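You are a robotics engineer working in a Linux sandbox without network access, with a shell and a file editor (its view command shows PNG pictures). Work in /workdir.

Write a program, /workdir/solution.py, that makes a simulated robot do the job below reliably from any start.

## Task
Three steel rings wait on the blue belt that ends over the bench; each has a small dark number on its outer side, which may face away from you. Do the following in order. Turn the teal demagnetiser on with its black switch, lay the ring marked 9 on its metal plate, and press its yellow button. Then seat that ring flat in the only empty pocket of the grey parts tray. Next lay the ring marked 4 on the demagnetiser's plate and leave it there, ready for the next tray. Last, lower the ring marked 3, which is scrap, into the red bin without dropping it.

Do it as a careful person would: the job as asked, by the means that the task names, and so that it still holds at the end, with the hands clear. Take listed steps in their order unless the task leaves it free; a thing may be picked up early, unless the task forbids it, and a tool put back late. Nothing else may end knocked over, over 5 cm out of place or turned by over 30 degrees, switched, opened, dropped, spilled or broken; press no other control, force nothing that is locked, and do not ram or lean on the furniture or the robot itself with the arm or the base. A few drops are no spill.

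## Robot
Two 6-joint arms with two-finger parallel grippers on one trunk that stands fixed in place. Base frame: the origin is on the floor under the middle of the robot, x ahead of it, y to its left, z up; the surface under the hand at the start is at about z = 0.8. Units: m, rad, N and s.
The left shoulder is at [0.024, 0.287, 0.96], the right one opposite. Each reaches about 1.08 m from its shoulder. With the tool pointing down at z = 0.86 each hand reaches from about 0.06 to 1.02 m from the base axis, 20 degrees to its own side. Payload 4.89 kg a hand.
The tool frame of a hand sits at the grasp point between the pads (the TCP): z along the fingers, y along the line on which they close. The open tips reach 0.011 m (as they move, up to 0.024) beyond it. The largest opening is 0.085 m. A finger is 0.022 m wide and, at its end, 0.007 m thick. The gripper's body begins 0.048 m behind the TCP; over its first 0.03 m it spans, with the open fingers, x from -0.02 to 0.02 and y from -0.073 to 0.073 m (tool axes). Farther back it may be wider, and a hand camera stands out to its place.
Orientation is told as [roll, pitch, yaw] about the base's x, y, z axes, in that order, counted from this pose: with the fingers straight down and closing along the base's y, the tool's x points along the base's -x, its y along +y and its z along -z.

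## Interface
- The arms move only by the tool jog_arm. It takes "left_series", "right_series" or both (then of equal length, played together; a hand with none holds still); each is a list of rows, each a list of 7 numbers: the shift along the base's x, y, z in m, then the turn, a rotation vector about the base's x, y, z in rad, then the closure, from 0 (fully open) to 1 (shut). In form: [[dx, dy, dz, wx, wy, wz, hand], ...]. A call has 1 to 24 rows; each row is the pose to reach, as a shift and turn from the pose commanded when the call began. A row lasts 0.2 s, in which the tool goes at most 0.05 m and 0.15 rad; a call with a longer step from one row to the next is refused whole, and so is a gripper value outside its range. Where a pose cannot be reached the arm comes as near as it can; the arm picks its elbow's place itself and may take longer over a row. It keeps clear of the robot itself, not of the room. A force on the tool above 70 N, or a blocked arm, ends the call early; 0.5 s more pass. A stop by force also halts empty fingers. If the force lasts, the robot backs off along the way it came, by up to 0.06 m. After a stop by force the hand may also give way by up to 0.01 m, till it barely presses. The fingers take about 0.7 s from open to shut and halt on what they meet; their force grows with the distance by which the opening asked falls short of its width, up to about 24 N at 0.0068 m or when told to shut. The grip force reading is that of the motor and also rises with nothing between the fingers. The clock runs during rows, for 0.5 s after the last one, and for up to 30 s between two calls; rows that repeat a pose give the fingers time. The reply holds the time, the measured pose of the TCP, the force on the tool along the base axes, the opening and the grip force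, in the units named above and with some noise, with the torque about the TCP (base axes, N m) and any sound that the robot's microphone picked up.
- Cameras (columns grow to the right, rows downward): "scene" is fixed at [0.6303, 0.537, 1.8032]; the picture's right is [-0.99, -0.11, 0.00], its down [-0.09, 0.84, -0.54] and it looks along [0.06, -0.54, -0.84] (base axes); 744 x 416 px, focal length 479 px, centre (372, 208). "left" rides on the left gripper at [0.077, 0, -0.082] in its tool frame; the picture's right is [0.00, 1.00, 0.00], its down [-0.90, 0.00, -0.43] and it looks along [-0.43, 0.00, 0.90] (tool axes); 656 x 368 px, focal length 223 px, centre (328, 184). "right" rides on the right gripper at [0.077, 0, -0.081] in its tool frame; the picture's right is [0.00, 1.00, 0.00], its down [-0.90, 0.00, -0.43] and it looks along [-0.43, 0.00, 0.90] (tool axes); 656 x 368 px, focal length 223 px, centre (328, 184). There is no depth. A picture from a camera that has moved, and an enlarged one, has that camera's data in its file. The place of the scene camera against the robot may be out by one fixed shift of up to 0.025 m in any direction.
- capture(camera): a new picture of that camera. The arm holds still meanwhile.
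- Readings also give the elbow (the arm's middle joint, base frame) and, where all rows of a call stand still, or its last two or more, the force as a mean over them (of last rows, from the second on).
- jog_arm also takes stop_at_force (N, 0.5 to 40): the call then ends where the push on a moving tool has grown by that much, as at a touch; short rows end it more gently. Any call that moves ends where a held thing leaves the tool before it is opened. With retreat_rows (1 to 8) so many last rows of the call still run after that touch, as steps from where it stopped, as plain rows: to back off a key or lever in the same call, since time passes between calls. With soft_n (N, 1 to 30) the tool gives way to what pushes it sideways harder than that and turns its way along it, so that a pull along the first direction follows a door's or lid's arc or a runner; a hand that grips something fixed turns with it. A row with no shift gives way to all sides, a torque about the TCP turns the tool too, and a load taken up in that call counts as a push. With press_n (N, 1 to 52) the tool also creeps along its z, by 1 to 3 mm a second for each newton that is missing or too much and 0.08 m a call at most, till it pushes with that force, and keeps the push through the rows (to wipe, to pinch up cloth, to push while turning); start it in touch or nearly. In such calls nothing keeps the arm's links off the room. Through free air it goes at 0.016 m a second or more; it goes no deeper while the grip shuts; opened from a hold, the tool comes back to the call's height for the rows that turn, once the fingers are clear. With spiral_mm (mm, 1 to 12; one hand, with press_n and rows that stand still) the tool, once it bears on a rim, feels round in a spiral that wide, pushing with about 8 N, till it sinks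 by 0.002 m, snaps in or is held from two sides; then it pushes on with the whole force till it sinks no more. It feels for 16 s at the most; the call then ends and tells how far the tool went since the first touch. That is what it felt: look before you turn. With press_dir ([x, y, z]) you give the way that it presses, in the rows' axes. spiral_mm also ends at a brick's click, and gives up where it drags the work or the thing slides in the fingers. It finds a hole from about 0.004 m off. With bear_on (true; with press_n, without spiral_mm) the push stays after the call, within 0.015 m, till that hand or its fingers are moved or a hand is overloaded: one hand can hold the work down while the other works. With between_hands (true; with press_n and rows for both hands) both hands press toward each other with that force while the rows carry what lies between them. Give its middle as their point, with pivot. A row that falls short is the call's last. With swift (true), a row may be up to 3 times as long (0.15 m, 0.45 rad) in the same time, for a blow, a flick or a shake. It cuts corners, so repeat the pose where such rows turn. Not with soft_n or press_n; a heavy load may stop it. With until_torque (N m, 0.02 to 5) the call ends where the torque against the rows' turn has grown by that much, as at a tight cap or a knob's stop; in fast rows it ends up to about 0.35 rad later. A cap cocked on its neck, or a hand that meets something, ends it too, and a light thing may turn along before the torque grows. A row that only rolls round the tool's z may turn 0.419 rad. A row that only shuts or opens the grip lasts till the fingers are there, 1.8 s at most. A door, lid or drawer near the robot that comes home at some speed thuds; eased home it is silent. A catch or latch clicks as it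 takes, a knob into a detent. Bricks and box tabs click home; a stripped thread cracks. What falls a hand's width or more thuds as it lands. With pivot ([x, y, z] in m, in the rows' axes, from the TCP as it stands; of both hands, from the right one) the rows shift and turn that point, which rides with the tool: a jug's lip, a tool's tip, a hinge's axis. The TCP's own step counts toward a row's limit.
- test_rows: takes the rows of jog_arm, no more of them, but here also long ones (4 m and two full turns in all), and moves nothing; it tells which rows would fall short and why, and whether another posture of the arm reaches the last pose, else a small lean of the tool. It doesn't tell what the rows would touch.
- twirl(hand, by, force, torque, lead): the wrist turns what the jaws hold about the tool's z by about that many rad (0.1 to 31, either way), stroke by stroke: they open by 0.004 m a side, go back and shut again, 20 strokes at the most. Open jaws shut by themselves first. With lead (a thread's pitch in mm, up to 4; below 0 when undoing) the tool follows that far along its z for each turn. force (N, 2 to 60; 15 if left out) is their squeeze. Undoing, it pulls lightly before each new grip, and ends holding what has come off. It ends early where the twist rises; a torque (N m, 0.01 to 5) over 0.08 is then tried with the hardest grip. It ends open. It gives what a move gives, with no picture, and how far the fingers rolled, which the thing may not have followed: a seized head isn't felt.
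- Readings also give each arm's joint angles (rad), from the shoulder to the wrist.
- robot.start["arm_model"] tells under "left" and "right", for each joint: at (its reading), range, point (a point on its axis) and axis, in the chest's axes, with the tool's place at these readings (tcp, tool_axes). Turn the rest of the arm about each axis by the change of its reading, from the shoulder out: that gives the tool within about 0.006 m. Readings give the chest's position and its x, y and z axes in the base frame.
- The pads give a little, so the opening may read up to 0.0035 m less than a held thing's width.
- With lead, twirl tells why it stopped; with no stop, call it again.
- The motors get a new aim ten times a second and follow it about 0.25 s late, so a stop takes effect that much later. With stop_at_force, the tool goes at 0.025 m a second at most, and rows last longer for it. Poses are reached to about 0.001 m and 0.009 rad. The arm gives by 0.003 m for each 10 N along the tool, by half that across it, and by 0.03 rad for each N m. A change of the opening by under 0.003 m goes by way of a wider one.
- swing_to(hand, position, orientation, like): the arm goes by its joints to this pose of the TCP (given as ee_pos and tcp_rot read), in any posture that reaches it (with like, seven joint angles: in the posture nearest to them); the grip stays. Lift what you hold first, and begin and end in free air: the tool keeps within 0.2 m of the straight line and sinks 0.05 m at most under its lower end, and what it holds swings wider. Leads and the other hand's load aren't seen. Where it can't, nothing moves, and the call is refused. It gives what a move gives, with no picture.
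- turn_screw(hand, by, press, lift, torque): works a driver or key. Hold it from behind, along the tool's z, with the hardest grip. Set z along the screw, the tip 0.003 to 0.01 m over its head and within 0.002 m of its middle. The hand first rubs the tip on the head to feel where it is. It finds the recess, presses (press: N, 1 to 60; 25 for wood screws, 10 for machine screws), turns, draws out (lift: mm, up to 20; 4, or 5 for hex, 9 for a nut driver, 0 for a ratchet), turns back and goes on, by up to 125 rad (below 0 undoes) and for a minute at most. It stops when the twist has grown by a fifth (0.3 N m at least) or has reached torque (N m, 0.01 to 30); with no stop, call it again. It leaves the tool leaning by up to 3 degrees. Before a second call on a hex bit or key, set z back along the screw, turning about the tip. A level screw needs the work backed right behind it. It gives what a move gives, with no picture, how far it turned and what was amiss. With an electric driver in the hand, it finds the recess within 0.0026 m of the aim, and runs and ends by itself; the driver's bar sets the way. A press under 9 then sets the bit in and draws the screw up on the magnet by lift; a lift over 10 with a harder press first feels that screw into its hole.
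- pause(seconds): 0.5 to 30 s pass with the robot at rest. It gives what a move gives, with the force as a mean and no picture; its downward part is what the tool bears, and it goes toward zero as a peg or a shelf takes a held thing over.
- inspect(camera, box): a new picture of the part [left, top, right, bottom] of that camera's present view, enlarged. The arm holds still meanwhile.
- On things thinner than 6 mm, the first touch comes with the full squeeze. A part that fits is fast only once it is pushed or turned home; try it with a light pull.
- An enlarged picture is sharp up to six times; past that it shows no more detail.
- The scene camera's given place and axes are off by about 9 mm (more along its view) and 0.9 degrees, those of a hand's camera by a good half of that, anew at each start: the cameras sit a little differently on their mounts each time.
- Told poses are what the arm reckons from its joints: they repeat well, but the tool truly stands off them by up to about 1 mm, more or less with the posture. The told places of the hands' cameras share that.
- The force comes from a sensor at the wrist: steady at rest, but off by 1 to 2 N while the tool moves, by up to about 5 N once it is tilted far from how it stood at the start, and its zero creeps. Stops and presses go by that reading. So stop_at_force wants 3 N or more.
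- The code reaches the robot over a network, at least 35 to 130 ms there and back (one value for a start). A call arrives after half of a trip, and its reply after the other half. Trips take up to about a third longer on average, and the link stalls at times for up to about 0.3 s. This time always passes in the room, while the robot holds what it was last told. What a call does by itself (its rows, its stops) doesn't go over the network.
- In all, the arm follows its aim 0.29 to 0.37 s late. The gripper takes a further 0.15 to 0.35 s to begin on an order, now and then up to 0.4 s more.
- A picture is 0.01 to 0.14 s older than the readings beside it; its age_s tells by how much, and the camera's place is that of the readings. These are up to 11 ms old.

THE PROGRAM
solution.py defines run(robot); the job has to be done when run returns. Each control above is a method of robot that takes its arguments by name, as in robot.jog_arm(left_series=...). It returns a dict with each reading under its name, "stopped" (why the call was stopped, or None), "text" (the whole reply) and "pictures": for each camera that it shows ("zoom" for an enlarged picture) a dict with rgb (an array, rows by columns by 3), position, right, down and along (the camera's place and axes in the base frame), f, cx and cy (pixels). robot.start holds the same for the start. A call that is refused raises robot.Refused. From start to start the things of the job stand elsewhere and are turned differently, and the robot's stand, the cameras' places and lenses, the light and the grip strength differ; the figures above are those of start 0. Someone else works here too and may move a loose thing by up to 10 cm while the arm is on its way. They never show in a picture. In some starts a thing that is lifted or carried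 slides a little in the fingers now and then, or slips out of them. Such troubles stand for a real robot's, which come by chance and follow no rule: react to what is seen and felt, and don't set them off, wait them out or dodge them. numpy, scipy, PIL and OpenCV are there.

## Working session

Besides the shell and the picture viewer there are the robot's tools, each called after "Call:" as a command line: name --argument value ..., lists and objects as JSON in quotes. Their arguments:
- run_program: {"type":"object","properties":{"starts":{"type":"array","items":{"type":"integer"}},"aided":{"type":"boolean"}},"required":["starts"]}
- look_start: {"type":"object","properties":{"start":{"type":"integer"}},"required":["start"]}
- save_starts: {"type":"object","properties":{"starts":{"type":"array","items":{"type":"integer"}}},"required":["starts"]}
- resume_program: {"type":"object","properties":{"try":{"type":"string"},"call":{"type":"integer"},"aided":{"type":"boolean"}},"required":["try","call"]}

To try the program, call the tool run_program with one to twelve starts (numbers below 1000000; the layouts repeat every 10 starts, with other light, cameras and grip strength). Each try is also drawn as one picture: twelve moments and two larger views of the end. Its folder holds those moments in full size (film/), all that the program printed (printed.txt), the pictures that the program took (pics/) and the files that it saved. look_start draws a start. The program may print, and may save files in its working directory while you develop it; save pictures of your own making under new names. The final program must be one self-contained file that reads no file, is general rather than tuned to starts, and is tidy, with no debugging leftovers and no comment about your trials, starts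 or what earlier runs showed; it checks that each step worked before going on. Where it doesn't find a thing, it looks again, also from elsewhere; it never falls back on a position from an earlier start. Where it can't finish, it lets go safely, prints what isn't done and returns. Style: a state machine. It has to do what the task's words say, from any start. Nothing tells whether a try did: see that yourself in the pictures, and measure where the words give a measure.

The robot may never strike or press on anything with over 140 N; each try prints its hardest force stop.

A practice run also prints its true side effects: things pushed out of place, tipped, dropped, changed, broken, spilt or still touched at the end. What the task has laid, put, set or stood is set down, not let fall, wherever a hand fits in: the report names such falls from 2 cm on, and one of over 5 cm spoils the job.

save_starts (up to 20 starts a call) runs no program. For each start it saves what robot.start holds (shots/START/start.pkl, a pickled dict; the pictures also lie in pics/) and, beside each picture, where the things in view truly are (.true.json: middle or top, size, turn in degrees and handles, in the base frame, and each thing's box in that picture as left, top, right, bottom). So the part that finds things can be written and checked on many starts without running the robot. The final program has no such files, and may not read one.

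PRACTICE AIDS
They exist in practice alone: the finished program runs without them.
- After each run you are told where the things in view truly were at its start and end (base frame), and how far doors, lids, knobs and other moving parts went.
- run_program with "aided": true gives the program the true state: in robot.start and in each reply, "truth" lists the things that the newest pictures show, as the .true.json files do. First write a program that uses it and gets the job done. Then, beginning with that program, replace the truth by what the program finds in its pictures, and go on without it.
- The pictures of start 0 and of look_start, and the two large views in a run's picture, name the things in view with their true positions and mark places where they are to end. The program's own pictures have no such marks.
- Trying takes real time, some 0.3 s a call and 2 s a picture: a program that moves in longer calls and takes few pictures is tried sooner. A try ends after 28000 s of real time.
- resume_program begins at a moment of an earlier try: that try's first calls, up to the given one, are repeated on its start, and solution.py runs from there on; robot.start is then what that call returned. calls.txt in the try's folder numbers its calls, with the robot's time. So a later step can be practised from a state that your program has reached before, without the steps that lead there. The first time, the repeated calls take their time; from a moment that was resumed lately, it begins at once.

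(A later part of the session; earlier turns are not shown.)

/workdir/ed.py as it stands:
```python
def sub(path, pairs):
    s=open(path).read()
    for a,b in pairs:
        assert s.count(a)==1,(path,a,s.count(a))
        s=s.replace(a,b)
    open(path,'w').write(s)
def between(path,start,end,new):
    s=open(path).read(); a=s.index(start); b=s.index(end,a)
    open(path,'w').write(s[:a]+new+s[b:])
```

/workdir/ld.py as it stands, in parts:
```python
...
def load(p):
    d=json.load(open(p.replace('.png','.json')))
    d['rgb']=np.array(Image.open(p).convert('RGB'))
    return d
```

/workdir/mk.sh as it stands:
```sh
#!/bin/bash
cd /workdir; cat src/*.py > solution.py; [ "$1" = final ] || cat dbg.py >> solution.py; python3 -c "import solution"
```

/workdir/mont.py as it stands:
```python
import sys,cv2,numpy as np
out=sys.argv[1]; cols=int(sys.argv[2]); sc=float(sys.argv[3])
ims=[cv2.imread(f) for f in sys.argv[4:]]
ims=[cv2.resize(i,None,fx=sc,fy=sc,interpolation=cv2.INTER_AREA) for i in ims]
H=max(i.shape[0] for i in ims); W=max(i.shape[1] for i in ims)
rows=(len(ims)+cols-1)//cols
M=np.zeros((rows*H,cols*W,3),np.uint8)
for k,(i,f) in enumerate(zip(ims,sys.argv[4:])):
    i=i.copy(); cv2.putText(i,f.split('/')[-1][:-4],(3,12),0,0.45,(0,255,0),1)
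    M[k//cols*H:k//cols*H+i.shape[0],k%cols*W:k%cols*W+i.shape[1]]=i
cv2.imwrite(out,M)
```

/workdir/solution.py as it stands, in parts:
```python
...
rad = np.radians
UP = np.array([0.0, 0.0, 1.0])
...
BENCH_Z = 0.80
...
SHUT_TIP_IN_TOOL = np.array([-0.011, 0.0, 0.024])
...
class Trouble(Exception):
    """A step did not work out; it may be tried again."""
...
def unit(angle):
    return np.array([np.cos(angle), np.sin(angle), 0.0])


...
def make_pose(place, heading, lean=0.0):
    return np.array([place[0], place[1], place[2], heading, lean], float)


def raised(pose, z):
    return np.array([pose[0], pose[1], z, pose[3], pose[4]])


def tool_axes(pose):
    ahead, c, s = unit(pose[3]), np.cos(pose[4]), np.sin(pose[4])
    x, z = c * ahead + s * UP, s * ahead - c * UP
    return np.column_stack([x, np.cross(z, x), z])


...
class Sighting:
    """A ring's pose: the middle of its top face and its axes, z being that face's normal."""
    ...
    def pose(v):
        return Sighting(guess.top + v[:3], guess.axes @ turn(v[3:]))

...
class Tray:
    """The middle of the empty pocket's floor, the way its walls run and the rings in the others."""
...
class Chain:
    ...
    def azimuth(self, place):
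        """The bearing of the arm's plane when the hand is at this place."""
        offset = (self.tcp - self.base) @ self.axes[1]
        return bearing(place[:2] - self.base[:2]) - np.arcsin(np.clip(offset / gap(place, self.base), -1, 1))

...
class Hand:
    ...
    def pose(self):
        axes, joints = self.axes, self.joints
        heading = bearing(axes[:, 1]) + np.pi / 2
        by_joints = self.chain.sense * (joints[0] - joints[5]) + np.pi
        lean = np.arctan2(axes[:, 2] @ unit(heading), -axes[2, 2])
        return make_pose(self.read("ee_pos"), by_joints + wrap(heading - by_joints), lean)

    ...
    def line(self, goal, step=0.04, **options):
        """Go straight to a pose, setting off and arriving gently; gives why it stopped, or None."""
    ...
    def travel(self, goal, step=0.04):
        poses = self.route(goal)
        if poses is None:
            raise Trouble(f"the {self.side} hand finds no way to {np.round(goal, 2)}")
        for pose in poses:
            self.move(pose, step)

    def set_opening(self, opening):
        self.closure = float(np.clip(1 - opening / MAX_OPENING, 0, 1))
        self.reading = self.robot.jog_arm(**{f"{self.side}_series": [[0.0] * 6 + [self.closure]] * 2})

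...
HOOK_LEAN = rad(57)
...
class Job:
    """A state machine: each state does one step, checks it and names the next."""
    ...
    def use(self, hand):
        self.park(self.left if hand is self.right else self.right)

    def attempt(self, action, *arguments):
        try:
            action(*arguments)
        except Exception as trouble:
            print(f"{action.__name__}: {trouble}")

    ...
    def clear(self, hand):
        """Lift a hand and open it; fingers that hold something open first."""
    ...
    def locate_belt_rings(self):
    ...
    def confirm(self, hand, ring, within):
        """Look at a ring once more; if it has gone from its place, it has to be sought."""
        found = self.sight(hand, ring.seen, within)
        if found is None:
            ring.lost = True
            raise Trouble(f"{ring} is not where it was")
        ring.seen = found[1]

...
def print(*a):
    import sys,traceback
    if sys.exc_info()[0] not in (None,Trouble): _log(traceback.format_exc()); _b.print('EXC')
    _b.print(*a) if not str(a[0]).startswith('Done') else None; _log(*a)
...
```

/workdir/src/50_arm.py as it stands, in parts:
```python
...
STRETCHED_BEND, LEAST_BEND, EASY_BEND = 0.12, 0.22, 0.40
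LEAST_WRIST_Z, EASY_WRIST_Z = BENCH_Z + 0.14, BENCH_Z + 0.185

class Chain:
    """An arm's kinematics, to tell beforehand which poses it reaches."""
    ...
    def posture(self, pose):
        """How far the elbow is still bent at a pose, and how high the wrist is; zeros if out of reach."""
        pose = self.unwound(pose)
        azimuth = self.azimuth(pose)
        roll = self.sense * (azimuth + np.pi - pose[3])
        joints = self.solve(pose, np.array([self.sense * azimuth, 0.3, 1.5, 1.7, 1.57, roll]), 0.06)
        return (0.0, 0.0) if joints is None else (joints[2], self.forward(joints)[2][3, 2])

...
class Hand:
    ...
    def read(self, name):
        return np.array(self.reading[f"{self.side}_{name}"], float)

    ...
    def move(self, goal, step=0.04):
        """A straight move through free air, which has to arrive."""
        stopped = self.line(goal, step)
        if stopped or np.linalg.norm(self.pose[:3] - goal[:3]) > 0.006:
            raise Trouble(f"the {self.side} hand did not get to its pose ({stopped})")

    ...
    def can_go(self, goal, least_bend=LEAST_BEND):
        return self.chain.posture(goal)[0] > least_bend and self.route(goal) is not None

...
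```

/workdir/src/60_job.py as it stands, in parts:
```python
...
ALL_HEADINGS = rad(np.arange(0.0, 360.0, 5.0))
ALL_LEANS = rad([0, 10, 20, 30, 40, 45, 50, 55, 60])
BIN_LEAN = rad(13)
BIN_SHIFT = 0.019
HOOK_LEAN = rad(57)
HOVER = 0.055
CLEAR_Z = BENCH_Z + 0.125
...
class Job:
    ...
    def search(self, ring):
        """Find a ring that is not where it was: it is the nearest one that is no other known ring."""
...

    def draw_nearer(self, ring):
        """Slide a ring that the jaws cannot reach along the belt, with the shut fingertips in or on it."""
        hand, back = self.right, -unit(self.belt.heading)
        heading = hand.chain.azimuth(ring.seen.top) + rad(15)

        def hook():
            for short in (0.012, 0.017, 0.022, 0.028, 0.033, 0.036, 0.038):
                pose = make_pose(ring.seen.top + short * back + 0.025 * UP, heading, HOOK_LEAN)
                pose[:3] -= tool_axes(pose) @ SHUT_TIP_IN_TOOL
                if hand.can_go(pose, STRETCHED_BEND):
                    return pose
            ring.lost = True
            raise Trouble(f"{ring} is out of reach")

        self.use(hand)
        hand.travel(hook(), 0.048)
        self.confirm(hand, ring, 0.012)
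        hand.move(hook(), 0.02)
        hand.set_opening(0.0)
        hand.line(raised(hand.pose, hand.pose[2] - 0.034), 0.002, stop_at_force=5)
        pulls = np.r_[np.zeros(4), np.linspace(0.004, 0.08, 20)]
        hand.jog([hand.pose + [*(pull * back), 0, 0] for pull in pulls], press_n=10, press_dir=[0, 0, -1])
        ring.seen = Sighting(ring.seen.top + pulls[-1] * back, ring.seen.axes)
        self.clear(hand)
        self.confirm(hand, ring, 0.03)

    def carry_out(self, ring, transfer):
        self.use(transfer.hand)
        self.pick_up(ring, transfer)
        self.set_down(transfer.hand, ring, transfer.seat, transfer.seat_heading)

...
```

Call:
run_program --starts '[2,0]'

```text
start 2: the program ran to its end; ended at 56 s after 33 calls; force stops 0; side effects: none; picture: runs/015_start2/film.png
truly, at the start (base frame, m): demagnetiser switch middle [0.772, 0.28, 0.862], turned to 0.0 degrees (shut 0.0, open 60.0); steel ring middle [1.107, -0.283, 0.893], turned 177.0 degrees; demagnetiser plate top [0.77, 0.15, 0.85], turned -90.0 degrees; demagnetiser pulse button middle [0.718, 0.268, 0.856], slid to -0.0 (shut 0.0, open 0.004); third tray pocket top [0.509, 0.107, 0.805], turned -90.0 degrees; steel ring middle [0.679, -0.269, 0.893], turned -86.0 degrees; steel ring middle [0.504, -0.257, 0.893], turned -167.0 degrees; reject bin top [0.314, -0.358, 0.804], turned 170.0 degrees; steel ring middle [0.509, 0.2, 0.818], turned -90.0 degrees; steel ring middle [0.509, 0.293, 0.818], turned -90.0 degrees; steel ring middle [0.602, 0.2, 0.818], turned -22.0 degrees; steel ring middle [0.602, 0.293, 0.818], turned -39.0 degrees; parts tray middle [0.555, 0.2, 0.809], turned -90.0 degrees; steel ring middle [0.602, 0.107, 0.818],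 turned -90.0 degrees; bench scale tare button middle [0.474, 0.415, 0.819], slid to -0.0 (shut 0.0, open 0.002); bench scale middle [0.56, 0.47, 0.809], turned -90.0 degrees
truly, at the end (base frame, m): demagnetiser switch middle [0.772, 0.28, 0.862], turned to 0.0 degrees (shut 0.0, open 60.0); steel ring middle [1.129, -0.283, 0.893], turned 177.0 degrees; demagnetiser plate top [0.77, 0.15, 0.85], turned -90.0 degrees; demagnetiser pulse button middle [0.718, 0.268, 0.856], slid to -0.0 (shut 0.0, open 0.004); third tray pocket top [0.509, 0.107, 0.805], turned -90.0 degrees; steel ring middle [0.679, -0.269, 0.893], turned -86.0 degrees; steel ring middle [0.504, -0.257, 0.893], turned -167.0 degrees; reject bin top [0.314, -0.358, 0.804], turned 170.0 degrees; ramp roller middle [1.106, -0.441, 0.874], turned to 0.0 degrees (shut 0.0, open 360.0); ramp roller middle [1.088, -0.441, 0.871], turned to 0.0 degrees (shut 0.0, open 360.0); ramp roller middle [1.079, -0.441, 0.869], turned to 0.0 degrees (shut 0.0, open 360.0); ramp roller middle [1.069, -0.441, 0.867], turned to 0.0 degrees (shut 0.0, open 360.0); ramp roller middle [1.06, -0.441, 0.866], turned to 0.0 degrees (shut 0.0, open 360.0); ramp roller middle [1.051, -0.441, 0.864], turned to 0.0 degrees (shut 0.0, open 360.0); ramp roller middle [1.042, -0.441, 0.862], turned to 0.0 degrees (shut 0.0, open 360.0); ramp roller middle [1.033, -0.441, 0.861], turned to 0.0 degrees (shut 0.0, open 360.0)
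truly, parts that move: demagnetiser switch turns from 0 (shut) to 60 (open) degrees: 0 at the start, 0 to 0 on the way, 0 at the end; demagnetiser pulse button slides from 0 (shut) to 4 (open) mm: -0 at the start, -0 to -0 on the way, -0 at the end; bench scale tare button slides from 0 (shut) to 2 (open) mm: -0 at the start, -0 to -0 on the way, -0 at the end; ramp roller turns from 0 (shut) to 360 (open) degrees: 0 at the start, 0 to 0 on the way, 0 at the end; ramp roller turns from 0 (shut) to 360 (open) degrees: 0 at the start, 0 to 0 on the way, 0 at the end; ramp roller turns from 0 (shut) to 360 (open) degrees: 0 at the start, 0 to 0 on the way, 0 at the end; ramp roller turns from 0 (shut) to 360 (open) degrees: 0 at the start, 0 to 0 on the way, 0 at the end; ramp roller turns from 0 (shut) to 360 (open) degrees: 0 at the start, 0 to 0 on the way, 0 at the end
bend 0.173 model 0.184 tip [ 1.146 -0.283  0.883]
push_out: an unread ring is not where it was
draw_nearer: an unread ring is not where it was
[ 1.181 -0.283  0.906] -> [ 1.181 -0.283  0.906] 0.1 True

start 0: the program crashed; ended at 22 s after 14 calls; force stops 0; side effects: none; picture: runs/015_start0/film.png
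truly, at the start (base frame, m): demagnetiser switch middle [0.822, 0.33, 0.862], turned to 0.0 degrees (shut 0.0, open 60.0); steel ring middle [1.081, -0.205, 0.893], turned 83.0 degrees; demagnetiser plate top [0.82, 0.2, 0.85], turned -90.0 degrees; demagnetiser pulse button middle [0.768, 0.318, 0.856], slid to -0.0 (shut 0.0, open 0.004); third tray pocket top [0.559, 0.157, 0.805], turned -90.0 degrees; steel ring middle [0.745, -0.216, 0.893], turned 111.0 degrees; steel ring middle [0.581, -0.218, 0.893], turned 106.0 degrees; reject bin top [0.323, -0.296, 0.804], turned -154.0 degrees; reject bin middle [0.323, -0.296, 0.862], turned -154.0 degrees; steel ring middle [0.559, 0.25, 0.818], turned -90.0 degrees
truly, at the end (base frame, m): demagnetiser switch middle [0.822, 0.33, 0.862], turned to 0.0 degrees (shut 0.0, open 60.0); steel ring middle [1.081, -0.205, 0.893], turned 83.0 degrees; demagnetiser plate top [0.82, 0.2, 0.85], turned -90.0 degrees; demagnetiser pulse button middle [0.768, 0.318, 0.856], slid to -0.0 (shut 0.0, open 0.004); third tray pocket top [0.559, 0.157, 0.805], turned -90.0 degrees; steel ring middle [0.745, -0.216, 0.893], turned 111.0 degrees; steel ring middle [0.608, -0.206, 0.893], turned 106.0 degrees; reject bin top [0.323, -0.296, 0.804], turned -154.0 degrees; reject bin middle [0.323, -0.296, 0.862], turned -154.0 degrees; bench scale tare button middle [0.524, 0.465, 0.819], slid to -0.0 (shut 0.0, open 0.002); steel ring middle [0.559, 0.343, 0.818], turned -90.0 degrees; bench scale middle [0.61, 0.52, 0.809], turned -90.0 degrees; steel ring middle [0.652, 0.343, 0.818], turned -39.0 degrees; steel ring middle [0.559, 0.25, 0.818], turned -90.0 degrees; parts tray middle [0.605, 0.25, 0.809], turned -90.0 degrees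; steel ring middle [0.652, 0.25, 0.818], turned -22.0 degrees
truly, parts that move: demagnetiser switch turns from 0 (shut) to 60 (open) degrees: 0 at the start, 0 to 0 on the way, 0 at the end; demagnetiser pulse button slides from 0 (shut) to 4 (open) mm: -0 at the start, -0 to -0 on the way, -0 at the end; bench scale tare button slides from 0 (shut) to 2 (open) mm: -0 at the start, -0 to -0 on the way, -0 at the end; ramp roller turns from 0 (shut) to 360 (open) degrees: 0 at the start, 0 to 0 on the way, 0 at the end; ramp roller turns from 0 (shut) to 360 (open) degrees: 0 at the start, 0 to 0 on the way, 0 at the end; ramp roller turns from 0 (shut) to 360 (open) degrees: 0 at the start, 0 to 0 on the way, 0 at the end; ramp roller turns from 0 (shut) to 360 (open) degrees: 0 at the start, 0 to 0 on the way, 0 at the end; ramp roller turns from 0 (shut) to 360 (open) degrees: 0 at the start, 0 to 0 on the way, 0 at the end
Traceback (most recent call last):
  File "solution.py", line 1762, in run
    job.use(h); job.locate_belt_rings(); job.calibrate(h,job.rings[0].seen); job.locate_belt_rings()
                                         ~~~~~~~~~~~~~^^^^^^^^^^^^^^^^^^^^^
  File "solution.py", line 1734, in g
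    t=_time.process_time(); r=f(self,*a,**k)
                              ~^^^^^^^^^^^^^
  File "solution.py", line 1318, in calibrate
    raise Trouble(f"the {hand.side} camera's views of a ring do not agree")
<run_path>.Trouble: the right camera's views of a ring do not agree
```

```bash
cd /workdir && tail -14 runs/015_start2/trace.txt | cut -c1-260; ls runs/015_start2/pics | tail -8 | tr '\n' ' '
```

```text
   . calibrate [ 3.3 -3.2  5.5] [0.01 0.22 0.15] 
   . locate_belt_rings [ 0.469 -0.262  0.88 ] ['(0.5037 -0.2578 0.9063 y-166 t0.2)', '(0.6782 -0.2700 0.9057 y-86 t0.1)', '(1.1048 -0.2831 0.9060 y177 t0.1)'] 
   . set_opening r t=37 (0.0,) -> 0.0000 grip 26.5 F[ 0.  -0.7  1.6] 
   . jog r t=40 [1.0574 -0.2868 0.9281 | 15 57.1] F[ 0.5 -0.6  2.7] M[0.01 0.14 0.09] op 0.0000 {'stop_at_force': 5} stopped in row 17 (right hand): touch;  lies on the row's line, as far  
   . jog r t=46 [1.1328 -0.2866 0.9049 | 15 57.0] F[-7.7 -0.5 11.4] M[-0.16  0.34 -0.02] op 0.0000 {'press_n': 10, 'press_dir': [0, 0, -1]}   
bend 0.173 model 0.184 tip [ 1.146 -0.283  0.883]
   . jog r t=48 [1.1321 -0.2866 0.9181 | 15 57.1] F[ 0.  -0.2  0.3] M[-0.01  0.06  0.05] op 0.0000    
   . jog r t=50 [1.1321 -0.2865 0.9748 | 15 57.0] F[-0.7 -0.3  0.8] M[-0.03  0.05  0.02] op 0.0000    
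   . set_opening r t=52 (0.085,) -> 0.0853 grip 0.2 F[-0.4 -1.   1.2] 
   . sight None at [ 1.181 -0.283  0.906] 
push_out: an unread ring is not where it was
   . sight None at [ 1.181 -0.283  0.906] 
draw_nearer: an unread ring is not where it was
[ 1.181 -0.283  0.906] -> [ 1.181 -0.283  0.906] 0.1 True
022_right.json 022_right.png 025_right.json 025_right.png 038_zoom.json 038_zoom.png 041_zoom.json 041_zoom.png 
```

```bash
cd /workdir && cat > hook_test.py <<'E'

def run(robot):
    job=Job(robot); h=job.right
    job.use(h)
    while not h.calibrated:
        job.locate_belt_rings(); job.attempt(job.calibrate,h,job.rings[0].seen)
    job.locate_belt_rings()
    ring=job.rings[-1]
    can=h.can_go
    tip=lambda pose: pose[:3]+tool_axes(pose)@SHUT_TIP_IN_TOOL
    def push_out(to):
        hd=h.chain.azimuth(ring.seen.top)+rad(15)
        p=make_pose(ring.seen.top-0.062*unit(0)+0.025*UP,hd,HOOK_LEAN); p[:3]-=tool_axes(p)@SHUT_TIP_IN_TOOL
        h.travel(p); h.set_opening(0.0); h.line(raised(h.pose,h.pose[2]-0.047),0.003,stop_at_force=5)
        d=to-ring.seen.top[0]
        h.line(h.pose+[d+0.010,0,0,0,0],0.005,stop_at_force=25)
        ring.seen=Sighting(ring.seen.top+d*unit(0),ring.seen.axes)
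        h.line(h.pose+[-0.01,0,0.0,0,0],0.01); job.clear(h); job.confirm(h,ring,0.04)
    far=1.183 if ring.seen.top[1]<-0.25 else 1.169
    for to in (far-0.035,far-0.02,far-0.008,far):
        job.attempt(push_out,to); job.clear(h)
        before=ring.seen.top.copy()
        job.attempt(job.draw_nearer,ring); job.clear(h)
        print(before.round(3),'->',ring.seen.top.round(3),np.degrees(ring.seen.tilt).round(1),ring.lost)
        if ring.lost: break
E
./mk.sh && cat hook_test.py >> solution.py && python3 -c "import solution"
```

```text
(no output)
```

Call:
run_program --starts '[2,10]'

```text
start 2: the program ran to its end; ended at 155 s after 83 calls; force stops 0; side effects: none; picture: runs/016_start2/film.png
truly, at the start (base frame, m): demagnetiser switch middle [0.772, 0.28, 0.862], turned to 0.0 degrees (shut 0.0, open 60.0); steel ring middle [1.107, -0.283, 0.893], turned 177.0 degrees; demagnetiser plate top [0.77, 0.15, 0.85], turned -90.0 degrees; demagnetiser pulse button middle [0.718, 0.268, 0.856], slid to -0.0 (shut 0.0, open 0.004); third tray pocket top [0.509, 0.107, 0.805], turned -90.0 degrees; steel ring middle [0.679, -0.269, 0.893], turned -86.0 degrees; steel ring middle [0.504, -0.257, 0.893], turned -167.0 degrees; reject bin top [0.314, -0.358, 0.804], turned 170.0 degrees; steel ring middle [0.509, 0.2, 0.818], turned -90.0 degrees; steel ring middle [0.509, 0.293, 0.818], turned -90.0 degrees; steel ring middle [0.602, 0.2, 0.818], turned -22.0 degrees; steel ring middle [0.602, 0.293, 0.818], turned -39.0 degrees; parts tray middle [0.555, 0.2, 0.809], turned -90.0 degrees; steel ring middle [0.602, 0.107, 0.818], turned -90.0 degrees; bench scale tare button middle [0.474, 0.415, 0.819], slid to -0.0 (shut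 0.0, open 0.002); bench scale middle [0.56, 0.47, 0.809], turned -90.0 degrees
truly, at the end (base frame, m): demagnetiser switch middle [0.772, 0.28, 0.862], turned to 0.0 degrees (shut 0.0, open 60.0); steel ring middle [1.174, -0.274, 0.893], turned -176.0 degrees; demagnetiser plate top [0.77, 0.15, 0.85], turned -90.0 degrees; demagnetiser pulse button middle [0.718, 0.268, 0.856], slid to -0.0 (shut 0.0, open 0.004); third tray pocket top [0.509, 0.107, 0.805], turned -90.0 degrees; steel ring middle [0.679, -0.269, 0.893], turned -86.0 degrees; steel ring middle [0.504, -0.257, 0.893], turned -167.0 degrees; reject bin top [0.314, -0.358, 0.804], turned 170.0 degrees; ramp roller middle [1.069, -0.441, 0.867], turned to 0.0 degrees (shut 0.0, open 360.0); ramp roller middle [1.079, -0.441, 0.869], turned to 0.0 degrees (shut 0.0, open 360.0); ramp roller middle [1.06, -0.441, 0.866], turned to 0.0 degrees (shut 0.0, open 360.0); ramp roller middle [1.088, -0.441, 0.871], turned to 0.0 degrees (shut 0.0, open 360.0); ramp roller middle [1.051, -0.441, 0.864], turned to 0.0 degrees (shut 0.0, open 360.0); ramp roller middle [1.097, -0.441, 0.872], turned to 0.0 degrees (shut 0.0, open 360.0); ramp roller middle [1.042, -0.441, 0.862], turned to 0.0 degrees (shut 0.0, open 360.0); ramp roller middle [1.106, -0.441, 0.874], turned to 0.0 degrees (shut 0.0, open 360.0)
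truly, parts that move: demagnetiser switch turns from 0 (shut) to 60 (open) degrees: 0 at the start, 0 to 0 on the way, 0 at the end; demagnetiser pulse button slides from 0 (shut) to 4 (open) mm: -0 at the start, -0 to -0 on the way, -0 at the end; bench scale tare button slides from 0 (shut) to 2 (open) mm: -0 at the start, -0 to -0 on the way, -0 at the end; ramp roller turns from 0 (shut) to 360 (open) degrees: 0 at the start, 0 to 0 on the way, 0 at the end; ramp roller turns from 0 (shut) to 360 (open) degrees: 0 at the start, 0 to 0 on the way, 0 at the end; ramp roller turns from 0 (shut) to 360 (open) degrees: 0 at the start, 0 to 0 on the way, 0 at the end; ramp roller turns from 0 (shut) to 360 (open) degrees: 0 at the start, 0 to 0 on the way, 0 at the end; ramp roller turns from 0 (shut) to 360 (open) degrees: 0 at the start, 0 to 0 on the way, 0 at the end
[ 1.146 -0.283  0.906] -> [ 1.074 -0.284  0.905] 0.2 False
[ 1.162 -0.281  0.905] -> [ 1.081 -0.28   0.905] 0.1 False
draw_nearer: an unread ring is not where it was
[ 1.173 -0.274  0.905] -> [ 1.094 -0.275  0.904] 0.2 True

start 10: the program ran to its end; ended at 50 s after 30 calls; force stops 0; side effects: none; picture: runs/016_start10/film.png
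truly, at the start (base frame, m): demagnetiser switch middle [0.822, 0.33, 0.862], turned to 0.0 degrees (shut 0.0, open 60.0); steel ring middle [1.081, -0.205, 0.893], turned 82.0 degrees; demagnetiser plate top [0.82, 0.2, 0.85], turned -90.0 degrees; demagnetiser pulse button middle [0.768, 0.318, 0.856], slid to -0.0 (shut 0.0, open 0.004); third tray pocket top [0.559, 0.157, 0.805], turned -90.0 degrees; steel ring middle [0.745, -0.216, 0.893], turned 111.0 degrees; steel ring middle [0.581, -0.218, 0.893], turned 106.0 degrees; reject bin top [0.323, -0.296, 0.804], turned -154.0 degrees; steel ring middle [0.559, 0.25, 0.818], turned -90.0 degrees; steel ring middle [0.559, 0.343, 0.818], turned -90.0 degrees; parts tray middle [0.605, 0.25, 0.809], turned -90.0 degrees; steel ring middle [0.652, 0.25, 0.818], turned -22.0 degrees; steel ring middle [0.652, 0.343, 0.818], turned -39.0 degrees; steel ring middle [0.652, 0.157, 0.818], turned -90.0 degrees; bench scale tare button middle [0.524, 0.465, 0.819], slid to -0.0 (shut 0.0, open 0.002); reject bin middle [0.323, -0.296, 0.862], turned -154.0 degrees
truly, at the end (base frame, m): demagnetiser switch middle [0.822, 0.33, 0.862], turned to 0.0 degrees (shut 0.0, open 60.0); steel ring middle [1.096, -0.203, 0.893], turned 83.0 degrees; demagnetiser plate top [0.82, 0.2, 0.85], turned -90.0 degrees; demagnetiser pulse button middle [0.768, 0.318, 0.856], slid to -0.0 (shut 0.0, open 0.004); third tray pocket top [0.559, 0.157, 0.805], turned -90.0 degrees; steel ring middle [0.746, -0.212, 0.893], turned 112.0 degrees; steel ring middle [0.581, -0.218, 0.893], turned 106.0 degrees; ramp roller middle [1.129, -0.391, 0.869], turned to 0.0 degrees (shut 0.0, open 360.0); ramp roller middle [1.119, -0.391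, 0.867], turned to 0.0 degrees (shut 0.0, open 360.0); ramp roller middle [1.138, -0.391, 0.871], turned to 0.0 degrees (shut 0.0, open 360.0); ramp roller middle [1.11, -0.391, 0.866], turned to 0.0 degrees (shut 0.0, open 360.0); ramp roller middle [1.147, -0.391, 0.872], turned to 0.0 degrees (shut 0.0, open 360.0); ramp roller middle [1.101, -0.391, 0.864], turned to 0.0 degrees (shut 0.0, open 360.0); ramp roller middle [1.156, -0.391, 0.874], turned to 0.0 degrees (shut 0.0, open 360.0); ramp roller middle [1.092, -0.391, 0.862], turned to 0.0 degrees (shut 0.0, open 360.0); ramp roller middle [1.083, -0.391, 0.861], turned to 0.0 degrees (shut 0.0, open 360.0)
truly, parts that move: demagnetiser switch turns from 0 (shut) to 60 (open) degrees: 0 at the start, 0 to 0 on the way, 0 at the end; demagnetiser pulse button slides from 0 (shut) to 4 (open) mm: -0 at the start, -0 to -0 on the way, -0 at the end; bench scale tare button slides from 0 (shut) to 2 (open) mm: -0 at the start, -0 to -0 on the way, -0 at the end; ramp roller turns from 0 (shut) to 360 (open) degrees: 0 at the start, 0 to 0 on the way, 0 at the end; ramp roller turns from 0 (shut) to 360 (open) degrees: 0 at the start, 0 to 0 on the way, 0 at the end; ramp roller turns from 0 (shut) to 360 (open) degrees: 0 at the start, 0 to 0 on the way, 0 at the end; ramp roller turns from 0 (shut) to 360 (open) degrees: 0 at the start, 0 to 0 on the way, 0 at the end; ramp roller turns from 0 (shut) to 360 (open) degrees: 0 at the start, 0 to 0 on the way, 0 at the end
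push_out: an unread ring is not where it was
draw_nearer: an unread ring is not where it was
[ 1.134 -0.205  0.906] -> [ 1.134 -0.205  0.906] 0.2 True
```

```bash
cd /workdir && grep -v "set_opening" runs/016_start2/trace.txt | tail -36 | sed 's/lies on the row.*//; s/op 0.0000//' | cut -c1-190; echo; tail -11 runs/016_start10/trace.txt | cut -c1-200
```

```text
   . jog r t=41 [1.0291 -0.2868 0.9063 | 15 57.1] F[-0.2 -0.7  1.8] M[0.   0.21 0.09]  {'stop_at_force': 5}   
   . jog r t=44 [1.0820 -0.2868 0.9068 | 15 57.0] F[-2.2 -1.2  2.5] M[0.   0.15 0.12]  {'stop_at_force': 25}   
   . jog r t=46 [1.0728 -0.2866 0.9061 | 15 57.0] F[0.2 0.  1.2] M[-0.06  0.17  0.  ]     
   . jog r t=48 [1.0722 -0.2863 0.9754 | 15 57.0] F[-0.3  0.2  1.1] M[-0.07  0.12 -0.01]     
   . sight (1.1464 -0.2826 0.9056 y177 t0.2) 
   . sight (1.1466 -0.2827 0.9048 y177 t0.2) 
   . jog r t=60 [1.1203 -0.2868 0.9179 | 15 57.0] F[-0.1 -0.4  2.2] M[-0.05  0.22  0.07]  {'stop_at_force': 5}   
   . jog r t=66 [1.0426 -0.2885 0.9209 | 15 57.5] F[ 7.9 -1.7 13.8] M[-0.04  0.11  0.07]  {'press_n': 10, 'press_dir': [0, 0, -1]}   
   . jog r t=68 [1.0403 -0.2874 0.9668 | 15 56.9] F[-0.3 -0.4  0.6] M[0.   0.07 0.03]     
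   . sight (1.0740 -0.2837 0.9054 y177 t0.2) 
[ 1.146 -0.283  0.906] -> [ 1.074 -0.284  0.905] 0.2 False
   . jog r t=80 [0.9983 -0.2871 0.9058 | 15 57.3] F[ 0.  -1.   1.9] M[-0.02  0.25  0.14]  {'stop_at_force': 5}   
   . jog r t=83 [1.0469 -0.2874 0.9064 | 15 57.4] F[-3.7 -0.8  2.1] M[-0.03  0.11  0.07]  {'stop_at_force': 25}   
   . jog r t=86 [1.0973 -0.2871 0.9054 | 15 57.1] F[-3.4 -0.7  3.6] M[0.01 0.17 0.12]  {'stop_at_force': 25}   
   . jog r t=88 [1.0880 -0.2869 0.9056 | 15 56.9] F[-0.1  0.   1.4] M[-0.05  0.18  0.  ]     
   . jog r t=90 [1.0883 -0.2866 0.9740 | 15 56.9] F[-0.5 -0.2  1.5] M[-0.05  0.18  0.01]     
   . sight (1.1618 -0.2809 0.9055 y179 t0.2) 
   . sight (1.1619 -0.2808 0.9054 y179 t0.3) 
   . jog r t=103 [1.1311 -0.2846 0.9208 | 15 57.5] F[-0.2 -0.8  4.8] M[0.02 0.12 0.07]  {'stop_at_force': 5}   
   . jog r t=108 [1.0533 -0.2850 0.9191 | 15 57.3] F[ 5.8 -0.4  8.8] M[0.09 0.04 0.1 ]  {'press_n': 10, 'press_dir': [0, 0, -1]}   
   . jog r t=110 [1.0515 -0.2850 0.9696 | 15 57.2] F[-0.3 -0.8  0.7] M[0.03 0.08 0.08]     
   . sight (1.0809 -0.2802 0.9054 y180 t0.1) 
[ 1.162 -0.281  0.905] -> [ 1.081 -0.28   0.905] 0.1 False
   . jog r t=122 [1.0053 -0.2844 0.9056 | 15 56.7] F[-0.3  0.3  1.4] M[-0.09  0.17 -0.04]  {'stop_at_force': 5}   
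   . jog r t=125 [1.0566 -0.2844 0.9069 | 15 56.8] F[-3.7 -0.9  1.7] M[-0.01  0.04  0.04]  {'stop_at_force': 25}   
   . jog r t=128 [1.1096 -0.2844 0.9049 | 15 56.7] F[-3.9 -0.5  2.1] M[-0.04  0.05 -0.01]  {'stop_at_force': 25}   
   . jog r t=130 [1.1001 -0.2842 0.9041 | 15 56.7] F[-0.1 -0.1  1.1] M[-0.04  0.13  0.01]     
   . jog r t=132 [1.1001 -0.2841 0.9757 | 15 56.7] F[-0.5 -0.9  1.1] M[0.02 0.1  0.09]     
   . sight (1.1733 -0.2743 0.9054 y-176 t0.2) 
   . sight (1.1736 -0.2744 0.9044 y-176 t0.2) 
   . jog r t=144 [1.1322 -0.2785 0.9281 | 15 57.3] F[ 0.4 -0.2  2.6] M[-0.04  0.14  0.04]  {'stop_at_force': 5} stopped in row 15 (right hand): touch;  
   . jog r t=149 [1.0535 -0.2792 0.9018 | 15 57.9] F[ 5.  -0.6 10.2] M[ 0.02 -0.03  0.08]  {'press_n': 10, 'press_dir': [0, 0, -1]}   
   . jog r t=151 [1.0519 -0.2792 0.9696 | 15 57.1] F[-0.3 -0.7  0.8] M[0.   0.1  0.08]     
   . sight None at [ 1.094 -0.275  0.904] 
draw_nearer: an unread ring is not where it was
[ 1.173 -0.274  0.905] -> [ 1.094 -0.275  0.904] 0.2 True

   . set_opening r t=32 (0.0,) -> 0.0000 grip 33.9 F[-0.5  0.   3.4] 
   . jog r t=36 [1.0055 -0.2115 0.9134 | 19 57.6] F[-0.3 -0.3  3.5] M[-0.08  0.38  0.07] op 0.0000 {'stop_at_force': 5}   
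   . jog r t=38 [1.0273 -0.2095 0.9109 | 19 57.9] F[-0.5 -0.3  3.1] M[-0.06  0.33  0.06] op 0.0000 {'stop_at_force': 25} stopped in row 7 (right hand): touch;  lies on the row's line, as far   
   . jog r t=40 [1.0175 -0.2097 0.9121 | 19 57.9] F[ 0.  -0.3  3.2] M[-0.06  0.37  0.07] op 0.0000    
   . jog r t=42 [1.0170 -0.2091 0.9739 | 19 57.8] F[-0.7 -0.4  3.1] M[-0.07  0.31  0.05] op 0.0000    
   . set_opening r t=44 (0.085,) -> 0.0853 grip 0.0 F[-0.5 -0.4  3.1] 
   . sight None at [ 1.134 -0.205  0.906] 
push_out: an unread ring is not where it was
   . sight None at [ 1.134 -0.205  0.906] 
draw_nearer: an unread ring is not where it was
[ 1.134 -0.205  0.906] -> [ 1.134 -0.205  0.906] 0.2 True
```

```bash
cd /workdir && grep -h "plan the" runs/014_*/trace.txt runs/010_*/trace.txt | awk '{print $4,$5,"lean",$9}' | sort | uniq -c; python3 - <<'E'
import numpy as np, solution as S, pickle,glob
st=pickle.load(open(sorted(glob.glob('shots/*/start.pkl'))[0],'rb'))
ch=S.Chain(st['arm_model']['right'],np.array(st['chest position']))
for L in (45,50,52,53,55):
    out=[]
    for y in (-0.2,-0.283):
        best=0
        for x in np.arange(1.06,1.14,0.002):
            for dh in (10,15,20):
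                c=np.array([x,y,0.901]); p=S.make_pose(c,ch.azimuth(c)+S.rad(dh),S.rad(L))
                if ch.posture(S.raised(p,0.975))[0]>0.22: best=x; w=ch.posture(p)[1]
        out.append((round(float(best),3),round(float(w),3)))
    print(L,out)
E
```

```text
      3 bin left lean 13
     21 bin right lean 13
      1 plate None lean 
      7 plate left lean 20
      4 plate right lean 10
     27 plate right lean 20
     12 plate right lean 30
      1 plate right lean 40
      3 plate right lean 45
      2 plate right lean 50
     25 pocket left lean 0
45 [(1.092, 1.003), (1.106, 1.003)]
50 [(1.102, 0.982), (1.116, 0.982)]
52 [(1.106, 0.973), (1.12, 0.973)]
53 [(1.108, 0.968), (1.122, 0.968)]
55 [(1.11, 0.959), (1.124, 0.959)]
```

```bash
cd /workdir && python3 - <<'E'
from ed import sub
sub('src/50_arm.py',[("BENCH_Z + 0.14, BENCH_Z + 0.185","BENCH_Z + 0.165, BENCH_Z + 0.185")])
sub('src/60_job.py',[("ALL_LEANS = rad([0, 10, 20, 30, 40, 45, 50, 55, 60])","ALL_LEANS = rad([0, 10, 20, 30, 40, 45, 50, 53])"),
("HOOK_LEAN = rad(57)\n","HOOK_LEAN, HOOK_END_LEAN = rad(57), rad(49)\nHOOK_PULL = 0.08\n")])
s=open('src/60_job.py').read()
a=s.index("    def draw_nearer(self, ring):"); b=s.index("    def carry_out(self")
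s=s[:a]+'''    def draw_nearer(self, ring):
        """Hook a ring that the jaws cannot reach with the shut fingertips, and slide it along the belt."""
        hand, back = self.right, -unit(self.belt.heading)
        heading = hand.chain.azimuth(ring.seen.top) + rad(15)

        def fingertips(short, height, lean=HOOK_LEAN):
            pose = make_pose(ring.seen.top + short * back + height * UP, heading, lean)
            return make_pose(pose[:3] - tool_axes(pose) @ SHUT_TIP_IN_TOOL, heading, lean)

        def shortfall():
            for short in np.arange(0.012, 0.025, 0.003):
                if hand.can_go(fingertips(short, 0.025), STRETCHED_BEND):
                    return short
            ring.lost = True
            raise Trouble(f"{ring} is out of reach")

        self.use(hand)
        hand.travel(fingertips(shortfall(), 0.025), 0.048)
        self.confirm(hand, ring, 0.012)
        short = shortfall()
        hand.move(fingertips(short, 0.025), 0.02)
        hand.set_opening(0.0)
        hand.line(fingertips(short, -0.009), 0.002, stop_at_force=10)
        hand.line(fingertips(short + HOOK_PULL, -0.009, HOOK_END_LEAN), 0.005, stop_at_force=25)
        ring.seen = Sighting(ring.seen.top + HOOK_PULL * back, ring.seen.axes)
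        self.clear(hand)
        self.confirm(hand, ring, 0.03)

'''+s[b:]
open('src/60_job.py','w').write(s)
E
python3 - <<'E'
import re
s=open('/workdir/hook_test.py').read()
s=s.replace("hd,HOOK_LEAN)","hd,rad(52))").replace("far=1.183 if ring.seen.top[1]<-0.25 else 1.169","far=1.172 if ring.seen.top[1]<-0.25 else 1.158").replace("(far-0.035,far-0.02,far-0.008,far)","(far-0.03,far-0.008,far-0.004,far)").replace("d+0.010","d+0.008")
open('/workdir/hook_test.py','w').write(s)
E
cd /workdir && ./mk.sh && cat hook_test.py >> solution.py && python3 -c "import solution"
```

```text
(no output)
```

Call:
run_program --starts '[2,10]'

```text
start 2: the program ran to its end; ended at 146 s after 80 calls; force stops 0; side effects: none; picture: runs/017_start2/film.png
truly, at the start (base frame, m): demagnetiser switch middle [0.772, 0.28, 0.862], turned to 0.0 degrees (shut 0.0, open 60.0); steel ring middle [1.107, -0.283, 0.893], turned 177.0 degrees; demagnetiser plate top [0.77, 0.15, 0.85], turned -90.0 degrees; demagnetiser pulse button middle [0.718, 0.268, 0.856], slid to -0.0 (shut 0.0, open 0.004); third tray pocket top [0.509, 0.107, 0.805], turned -90.0 degrees; steel ring middle [0.679, -0.269, 0.893], turned -86.0 degrees; steel ring middle [0.504, -0.257, 0.893], turned -167.0 degrees; reject bin top [0.314, -0.358, 0.804], turned 170.0 degrees; steel ring middle [0.509, 0.2, 0.818], turned -90.0 degrees; steel ring middle [0.509, 0.293, 0.818], turned -90.0 degrees; steel ring middle [0.602, 0.2, 0.818], turned -22.0 degrees; steel ring middle [0.602, 0.293, 0.818], turned -39.0 degrees; parts tray middle [0.555, 0.2, 0.809], turned -90.0 degrees; steel ring middle [0.602, 0.107, 0.818], turned -90.0 degrees; bench scale tare button middle [0.474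, 0.415, 0.819], slid to -0.0 (shut 0.0, open 0.002); bench scale middle [0.56, 0.47, 0.809], turned -90.0 degrees
truly, at the end (base frame, m): demagnetiser switch middle [0.772, 0.28, 0.862], turned to 0.0 degrees (shut 0.0, open 60.0); steel ring middle [1.11, -0.272, 0.893], turned -172.0 degrees; demagnetiser plate top [0.77, 0.15, 0.85], turned -90.0 degrees; demagnetiser pulse button middle [0.718, 0.268, 0.856], slid to -0.0 (shut 0.0, open 0.004); third tray pocket top [0.509, 0.107, 0.805], turned -90.0 degrees; steel ring middle [0.679, -0.269, 0.893], turned -86.0 degrees; steel ring middle [0.504, -0.257, 0.893], turned -167.0 degrees; reject bin top [0.314, -0.358, 0.804], turned 170.0 degrees; ramp roller middle [1.069, -0.441, 0.867], turned to 0.0 degrees (shut 0.0, open 360.0); ramp roller middle [1.079, -0.441, 0.869], turned to 0.0 degrees (shut 0.0, open 360.0); ramp roller middle [1.06, -0.441, 0.866], turned to 0.0 degrees (shut 0.0, open 360.0); ramp roller middle [1.088, -0.441, 0.871], turned to 0.0 degrees (shut 0.0, open 360.0); ramp roller middle [1.051, -0.441, 0.864], turned to 0.0 degrees (shut 0.0, open 360.0); ramp roller middle [1.097, -0.441, 0.872], turned to 0.0 degrees (shut 0.0, open 360.0); ramp roller middle [1.042, -0.441, 0.862], turned to 0.0 degrees (shut 0.0, open 360.0); ramp roller middle [1.106, -0.441, 0.874], turned to 0.0 degrees (shut 0.0, open 360.0)
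truly, parts that move: demagnetiser switch turns from 0 (shut) to 60 (open) degrees: 0 at the start, 0 to 0 on the way, 0 at the end; demagnetiser pulse button slides from 0 (shut) to 4 (open) mm: -0 at the start, -0 to -0 on the way, -0 at the end; bench scale tare button slides from 0 (shut) to 2 (open) mm: -0 at the start, -0 to -0 on the way, -0 at the end; ramp roller turns from 0 (shut) to 360 (open) degrees: 0 at the start, 0 to 0 on the way, 0 at the end; ramp roller turns from 0 (shut) to 360 (open) degrees: 0 at the start, 0 to 0 on the way, 0 at the end; ramp roller turns from 0 (shut) to 360 (open) degrees: 0 at the start, 0 to 0 on the way, 0 at the end; ramp roller turns from 0 (shut) to 360 (open) degrees: 0 at the start, 0 to 0 on the way, 0 at the end; ramp roller turns from 0 (shut) to 360 (open) degrees: 0 at the start, 0 to 0 on the way, 0 at the end
[ 1.14  -0.282  0.905] -> [ 1.066 -0.282  0.905] 0.1 False
[ 1.162 -0.282  0.905] -> [ 1.084 -0.282  0.905] 0.2 False
draw_nearer: an unread ring is not where it was
[ 1.167 -0.28   0.905] -> [ 1.087 -0.281  0.904] 0.1 True

start 10: the program ran to its end; ended at 184 s after 99 calls; force stops 0; side effects: none; picture: runs/017_start10/film.png
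truly, at the start (base frame, m): demagnetiser switch middle [0.822, 0.33, 0.862], turned to 0.0 degrees (shut 0.0, open 60.0); steel ring middle [1.081, -0.205, 0.893], turned 82.0 degrees; demagnetiser plate top [0.82, 0.2, 0.85], turned -90.0 degrees; demagnetiser pulse button middle [0.768, 0.318, 0.856], slid to -0.0 (shut 0.0, open 0.004); third tray pocket top [0.559, 0.157, 0.805], turned -90.0 degrees; steel ring middle [0.745, -0.216, 0.893], turned 111.0 degrees; steel ring middle [0.581, -0.218, 0.893], turned 106.0 degrees; reject bin top [0.323, -0.296, 0.804], turned -154.0 degrees; steel ring middle [0.559, 0.25, 0.818], turned -90.0 degrees; steel ring middle [0.559, 0.343, 0.818], turned -90.0 degrees; parts tray middle [0.605, 0.25, 0.809], turned -90.0 degrees; steel ring middle [0.652, 0.25, 0.818], turned -22.0 degrees; steel ring middle [0.652, 0.343, 0.818], turned -39.0 degrees; steel ring middle [0.652, 0.157, 0.818], turned -90.0 degrees; bench scale tare button middle [0.524, 0.465, 0.819], slid to -0.0 (shut 0.0, open 0.002); reject bin middle [0.323, -0.296, 0.862], turned -154.0 degrees
truly, at the end (base frame, m): demagnetiser switch middle [0.822, 0.33, 0.862], turned to 0.0 degrees (shut 0.0, open 60.0); steel ring middle [1.104, -0.207, 0.92], turned 93.0 degrees; demagnetiser plate top [0.82, 0.2, 0.85], turned -90.0 degrees; demagnetiser pulse button middle [0.768, 0.318, 0.856], slid to -0.0 (shut 0.0, open 0.004); third tray pocket top [0.559, 0.157, 0.805], turned -90.0 degrees; steel ring middle [0.745, -0.216, 0.893], turned 111.0 degrees; steel ring middle [0.581, -0.218, 0.893], turned 106.0 degrees; ramp roller middle [1.064, -0.391, 0.858], turned to 0.0 degrees (shut 0.0, open 360.0); ramp roller middle [1.073, -0.391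, 0.859], turned to 0.0 degrees (shut 0.0, open 360.0); ramp roller middle [1.046, -0.391, 0.854], turned to 0.0 degrees (shut 0.0, open 360.0); ramp roller middle [1.083, -0.391, 0.861], turned to 0.0 degrees (shut 0.0, open 360.0); ramp roller middle [1.036, -0.391, 0.853], turned to 0.0 degrees (shut 0.0, open 360.0); ramp roller middle [1.092, -0.391, 0.862], turned to 0.0 degrees (shut 0.0, open 360.0); ramp roller middle [1.027, -0.391, 0.851], turned to 0.0 degrees (shut 0.0, open 360.0); ramp roller middle [1.101, -0.391, 0.864], turned to 0.0 degrees (shut 0.0, open 360.0); ramp roller middle [1.018, -0.391, 0.85], turned to 0.0 degrees (shut 0.0, open 360.0)
truly, parts that move: demagnetiser switch turns from 0 (shut) to 60 (open) degrees: 0 at the start, 0 to 0 on the way, 0 at the end; demagnetiser pulse button slides from 0 (shut) to 4 (open) mm: -0 at the start, -0 to -0 on the way, -0 at the end; bench scale tare button slides from 0 (shut) to 2 (open) mm: -0 at the start, -0 to -0 on the way, -0 at the end; ramp roller turns from 0 (shut) to 360 (open) degrees: 0 at the start, 0 to 0 on the way, 0 at the end; ramp roller turns from 0 (shut) to 360 (open) degrees: 0 at the start, 0 to 0 on the way, 0 at the end; ramp roller turns from 0 (shut) to 360 (open) degrees: 0 at the start, 0 to 0 on the way, 0 at the end; ramp roller turns from 0 (shut) to 360 (open) degrees: 0 at the start, 0 to 0 on the way, 0 at the end; ramp roller turns from 0 (shut) to 360 (open) degrees: 0 at the start, 0 to 0 on the way, 0 at the end
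[ 1.127 -0.205  0.905] -> [ 1.056 -0.205  0.905] 0.1 False
[ 1.15  -0.206  0.905] -> [ 1.076 -0.205  0.906] 0.2 False
[ 1.153 -0.207  0.905] -> [ 1.072 -0.207  0.905] 0.1 False
draw_nearer: an unread ring is not where it was
[ 1.157 -0.209  0.905] -> [ 1.078 -0.209  0.905] 0.1 True
```

```bash
cd /workdir && for s in 2 10; do grep -E "stop_at_force': 10|->.*(True|False)" runs/017_start$s/trace.txt | sed 's/lies on the row.*//; s/op 0.0000//' | cut -c1-150; done; python3 mont.py v/a.png 2 0.8 $(ls runs/017_start10/pics/*zoom.png | tail -1) $(ls runs/017_start2/pics/*zoom.png | tail -1)
```

```text
   . jog r t=59 [1.1149 -0.2865 0.9184 | 15 56.9] F[-0.7 -0.6  1.2] M[0.   0.12 0.06]  {'stop_at_force': 10}   
[ 1.14  -0.282  0.905] -> [ 1.066 -0.282  0.905] 0.1 False
   . jog r t=99 [1.1338 -0.2852 0.9189 | 15 56.9] F[0.  0.2 1.8] M[-0.08  0.19  0.  ]  {'stop_at_force': 10}   
[ 1.162 -0.282  0.905] -> [ 1.084 -0.282  0.905] 0.2 False
   . jog r t=138 [1.1318 -0.2841 0.9234 | 15 57.3] F[ 0.7 -0.1  9.3] M[-0.02  0.11 -0.01]  {'stop_at_force': 10}   
[ 1.167 -0.28   0.905] -> [ 1.087 -0.281  0.904] 0.1 True
   . jog r t=55 [1.1017 -0.2099 0.9188 | 20 57.0] F[-0.8 -0.5  3.6] M[-0.08  0.35  0.05]  {'stop_at_force': 10}   
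[ 1.127 -0.205  0.905] -> [ 1.056 -0.205  0.905] 0.1 False
   . jog r t=98 [1.1210 -0.2103 0.9185 | 19 57.1] F[-0.4 -0.3  3.7] M[-0.08  0.39  0.07]  {'stop_at_force': 10}   
[ 1.15  -0.206  0.905] -> [ 1.076 -0.205  0.906] 0.2 False
   . jog r t=136 [1.1190 -0.2118 0.9218 | 19 57.2] F[-0.5 -0.1  8.1] M[-0.11  0.41  0.03]  {'stop_at_force': 10}   
[ 1.153 -0.207  0.905] -> [ 1.072 -0.207  0.905] 0.1 False
   . jog r t=175 [1.1199 -0.2134 0.9241 | 19 57.7] F[-0.1 -0.5 11.6] M[-0.05  0.4   0.07]  {'stop_at_force': 10}   
[ 1.157 -0.209  0.905] -> [ 1.078 -0.209  0.905] 0.1 True
```

View /workdir/v/a.png

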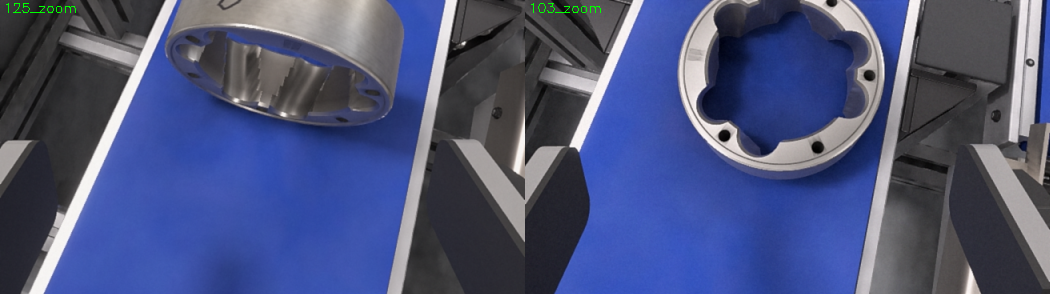

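```bash
cd /workdir && python3 - <<'E'
from ed import sub
sub('src/60_job.py',[("for short in np.arange(0.012, 0.025, 0.003):","for short in (0.012, 0.015, 0.018, 0.021):"),
("""        hand.line(fingertips(short, -0.009), 0.002, stop_at_force=10)
        hand.line(fingertips(short + HOOK_PULL, -0.009, HOOK_END_LEAN), 0.005, stop_at_force=25)
""","""        hand.line(fingertips(short, -0.009), 0.002, stop_at_force=5)
        height = hand.pose[2] - fingertips(short, 0.0)[2]
        hand.line(fingertips(short + HOOK_PULL, height, HOOK_END_LEAN), 0.005, stop_at_force=20)
""")])
s=open('hook_test.py').read()
s=s.replace("far=1.172 if ring.seen.top[1]<-0.25 else 1.158","far=1.169 if ring.seen.top[1]<-0.25 else 1.155").replace("(far-0.03,far-0.008,far-0.004,far)","(far-0.01,far-0.004,far-0.002,far)").replace("        if ring.lost: break","        if ring.lost: job.tray=Tray(None,0,[]); job.search(ring); print('found',ring.seen.top.round(3))")
open('hook_test.py','w').write(s)
E
./mk.sh && cat hook_test.py >> solution.py && python3 -c "import solution"
```

```text
(no output)
```

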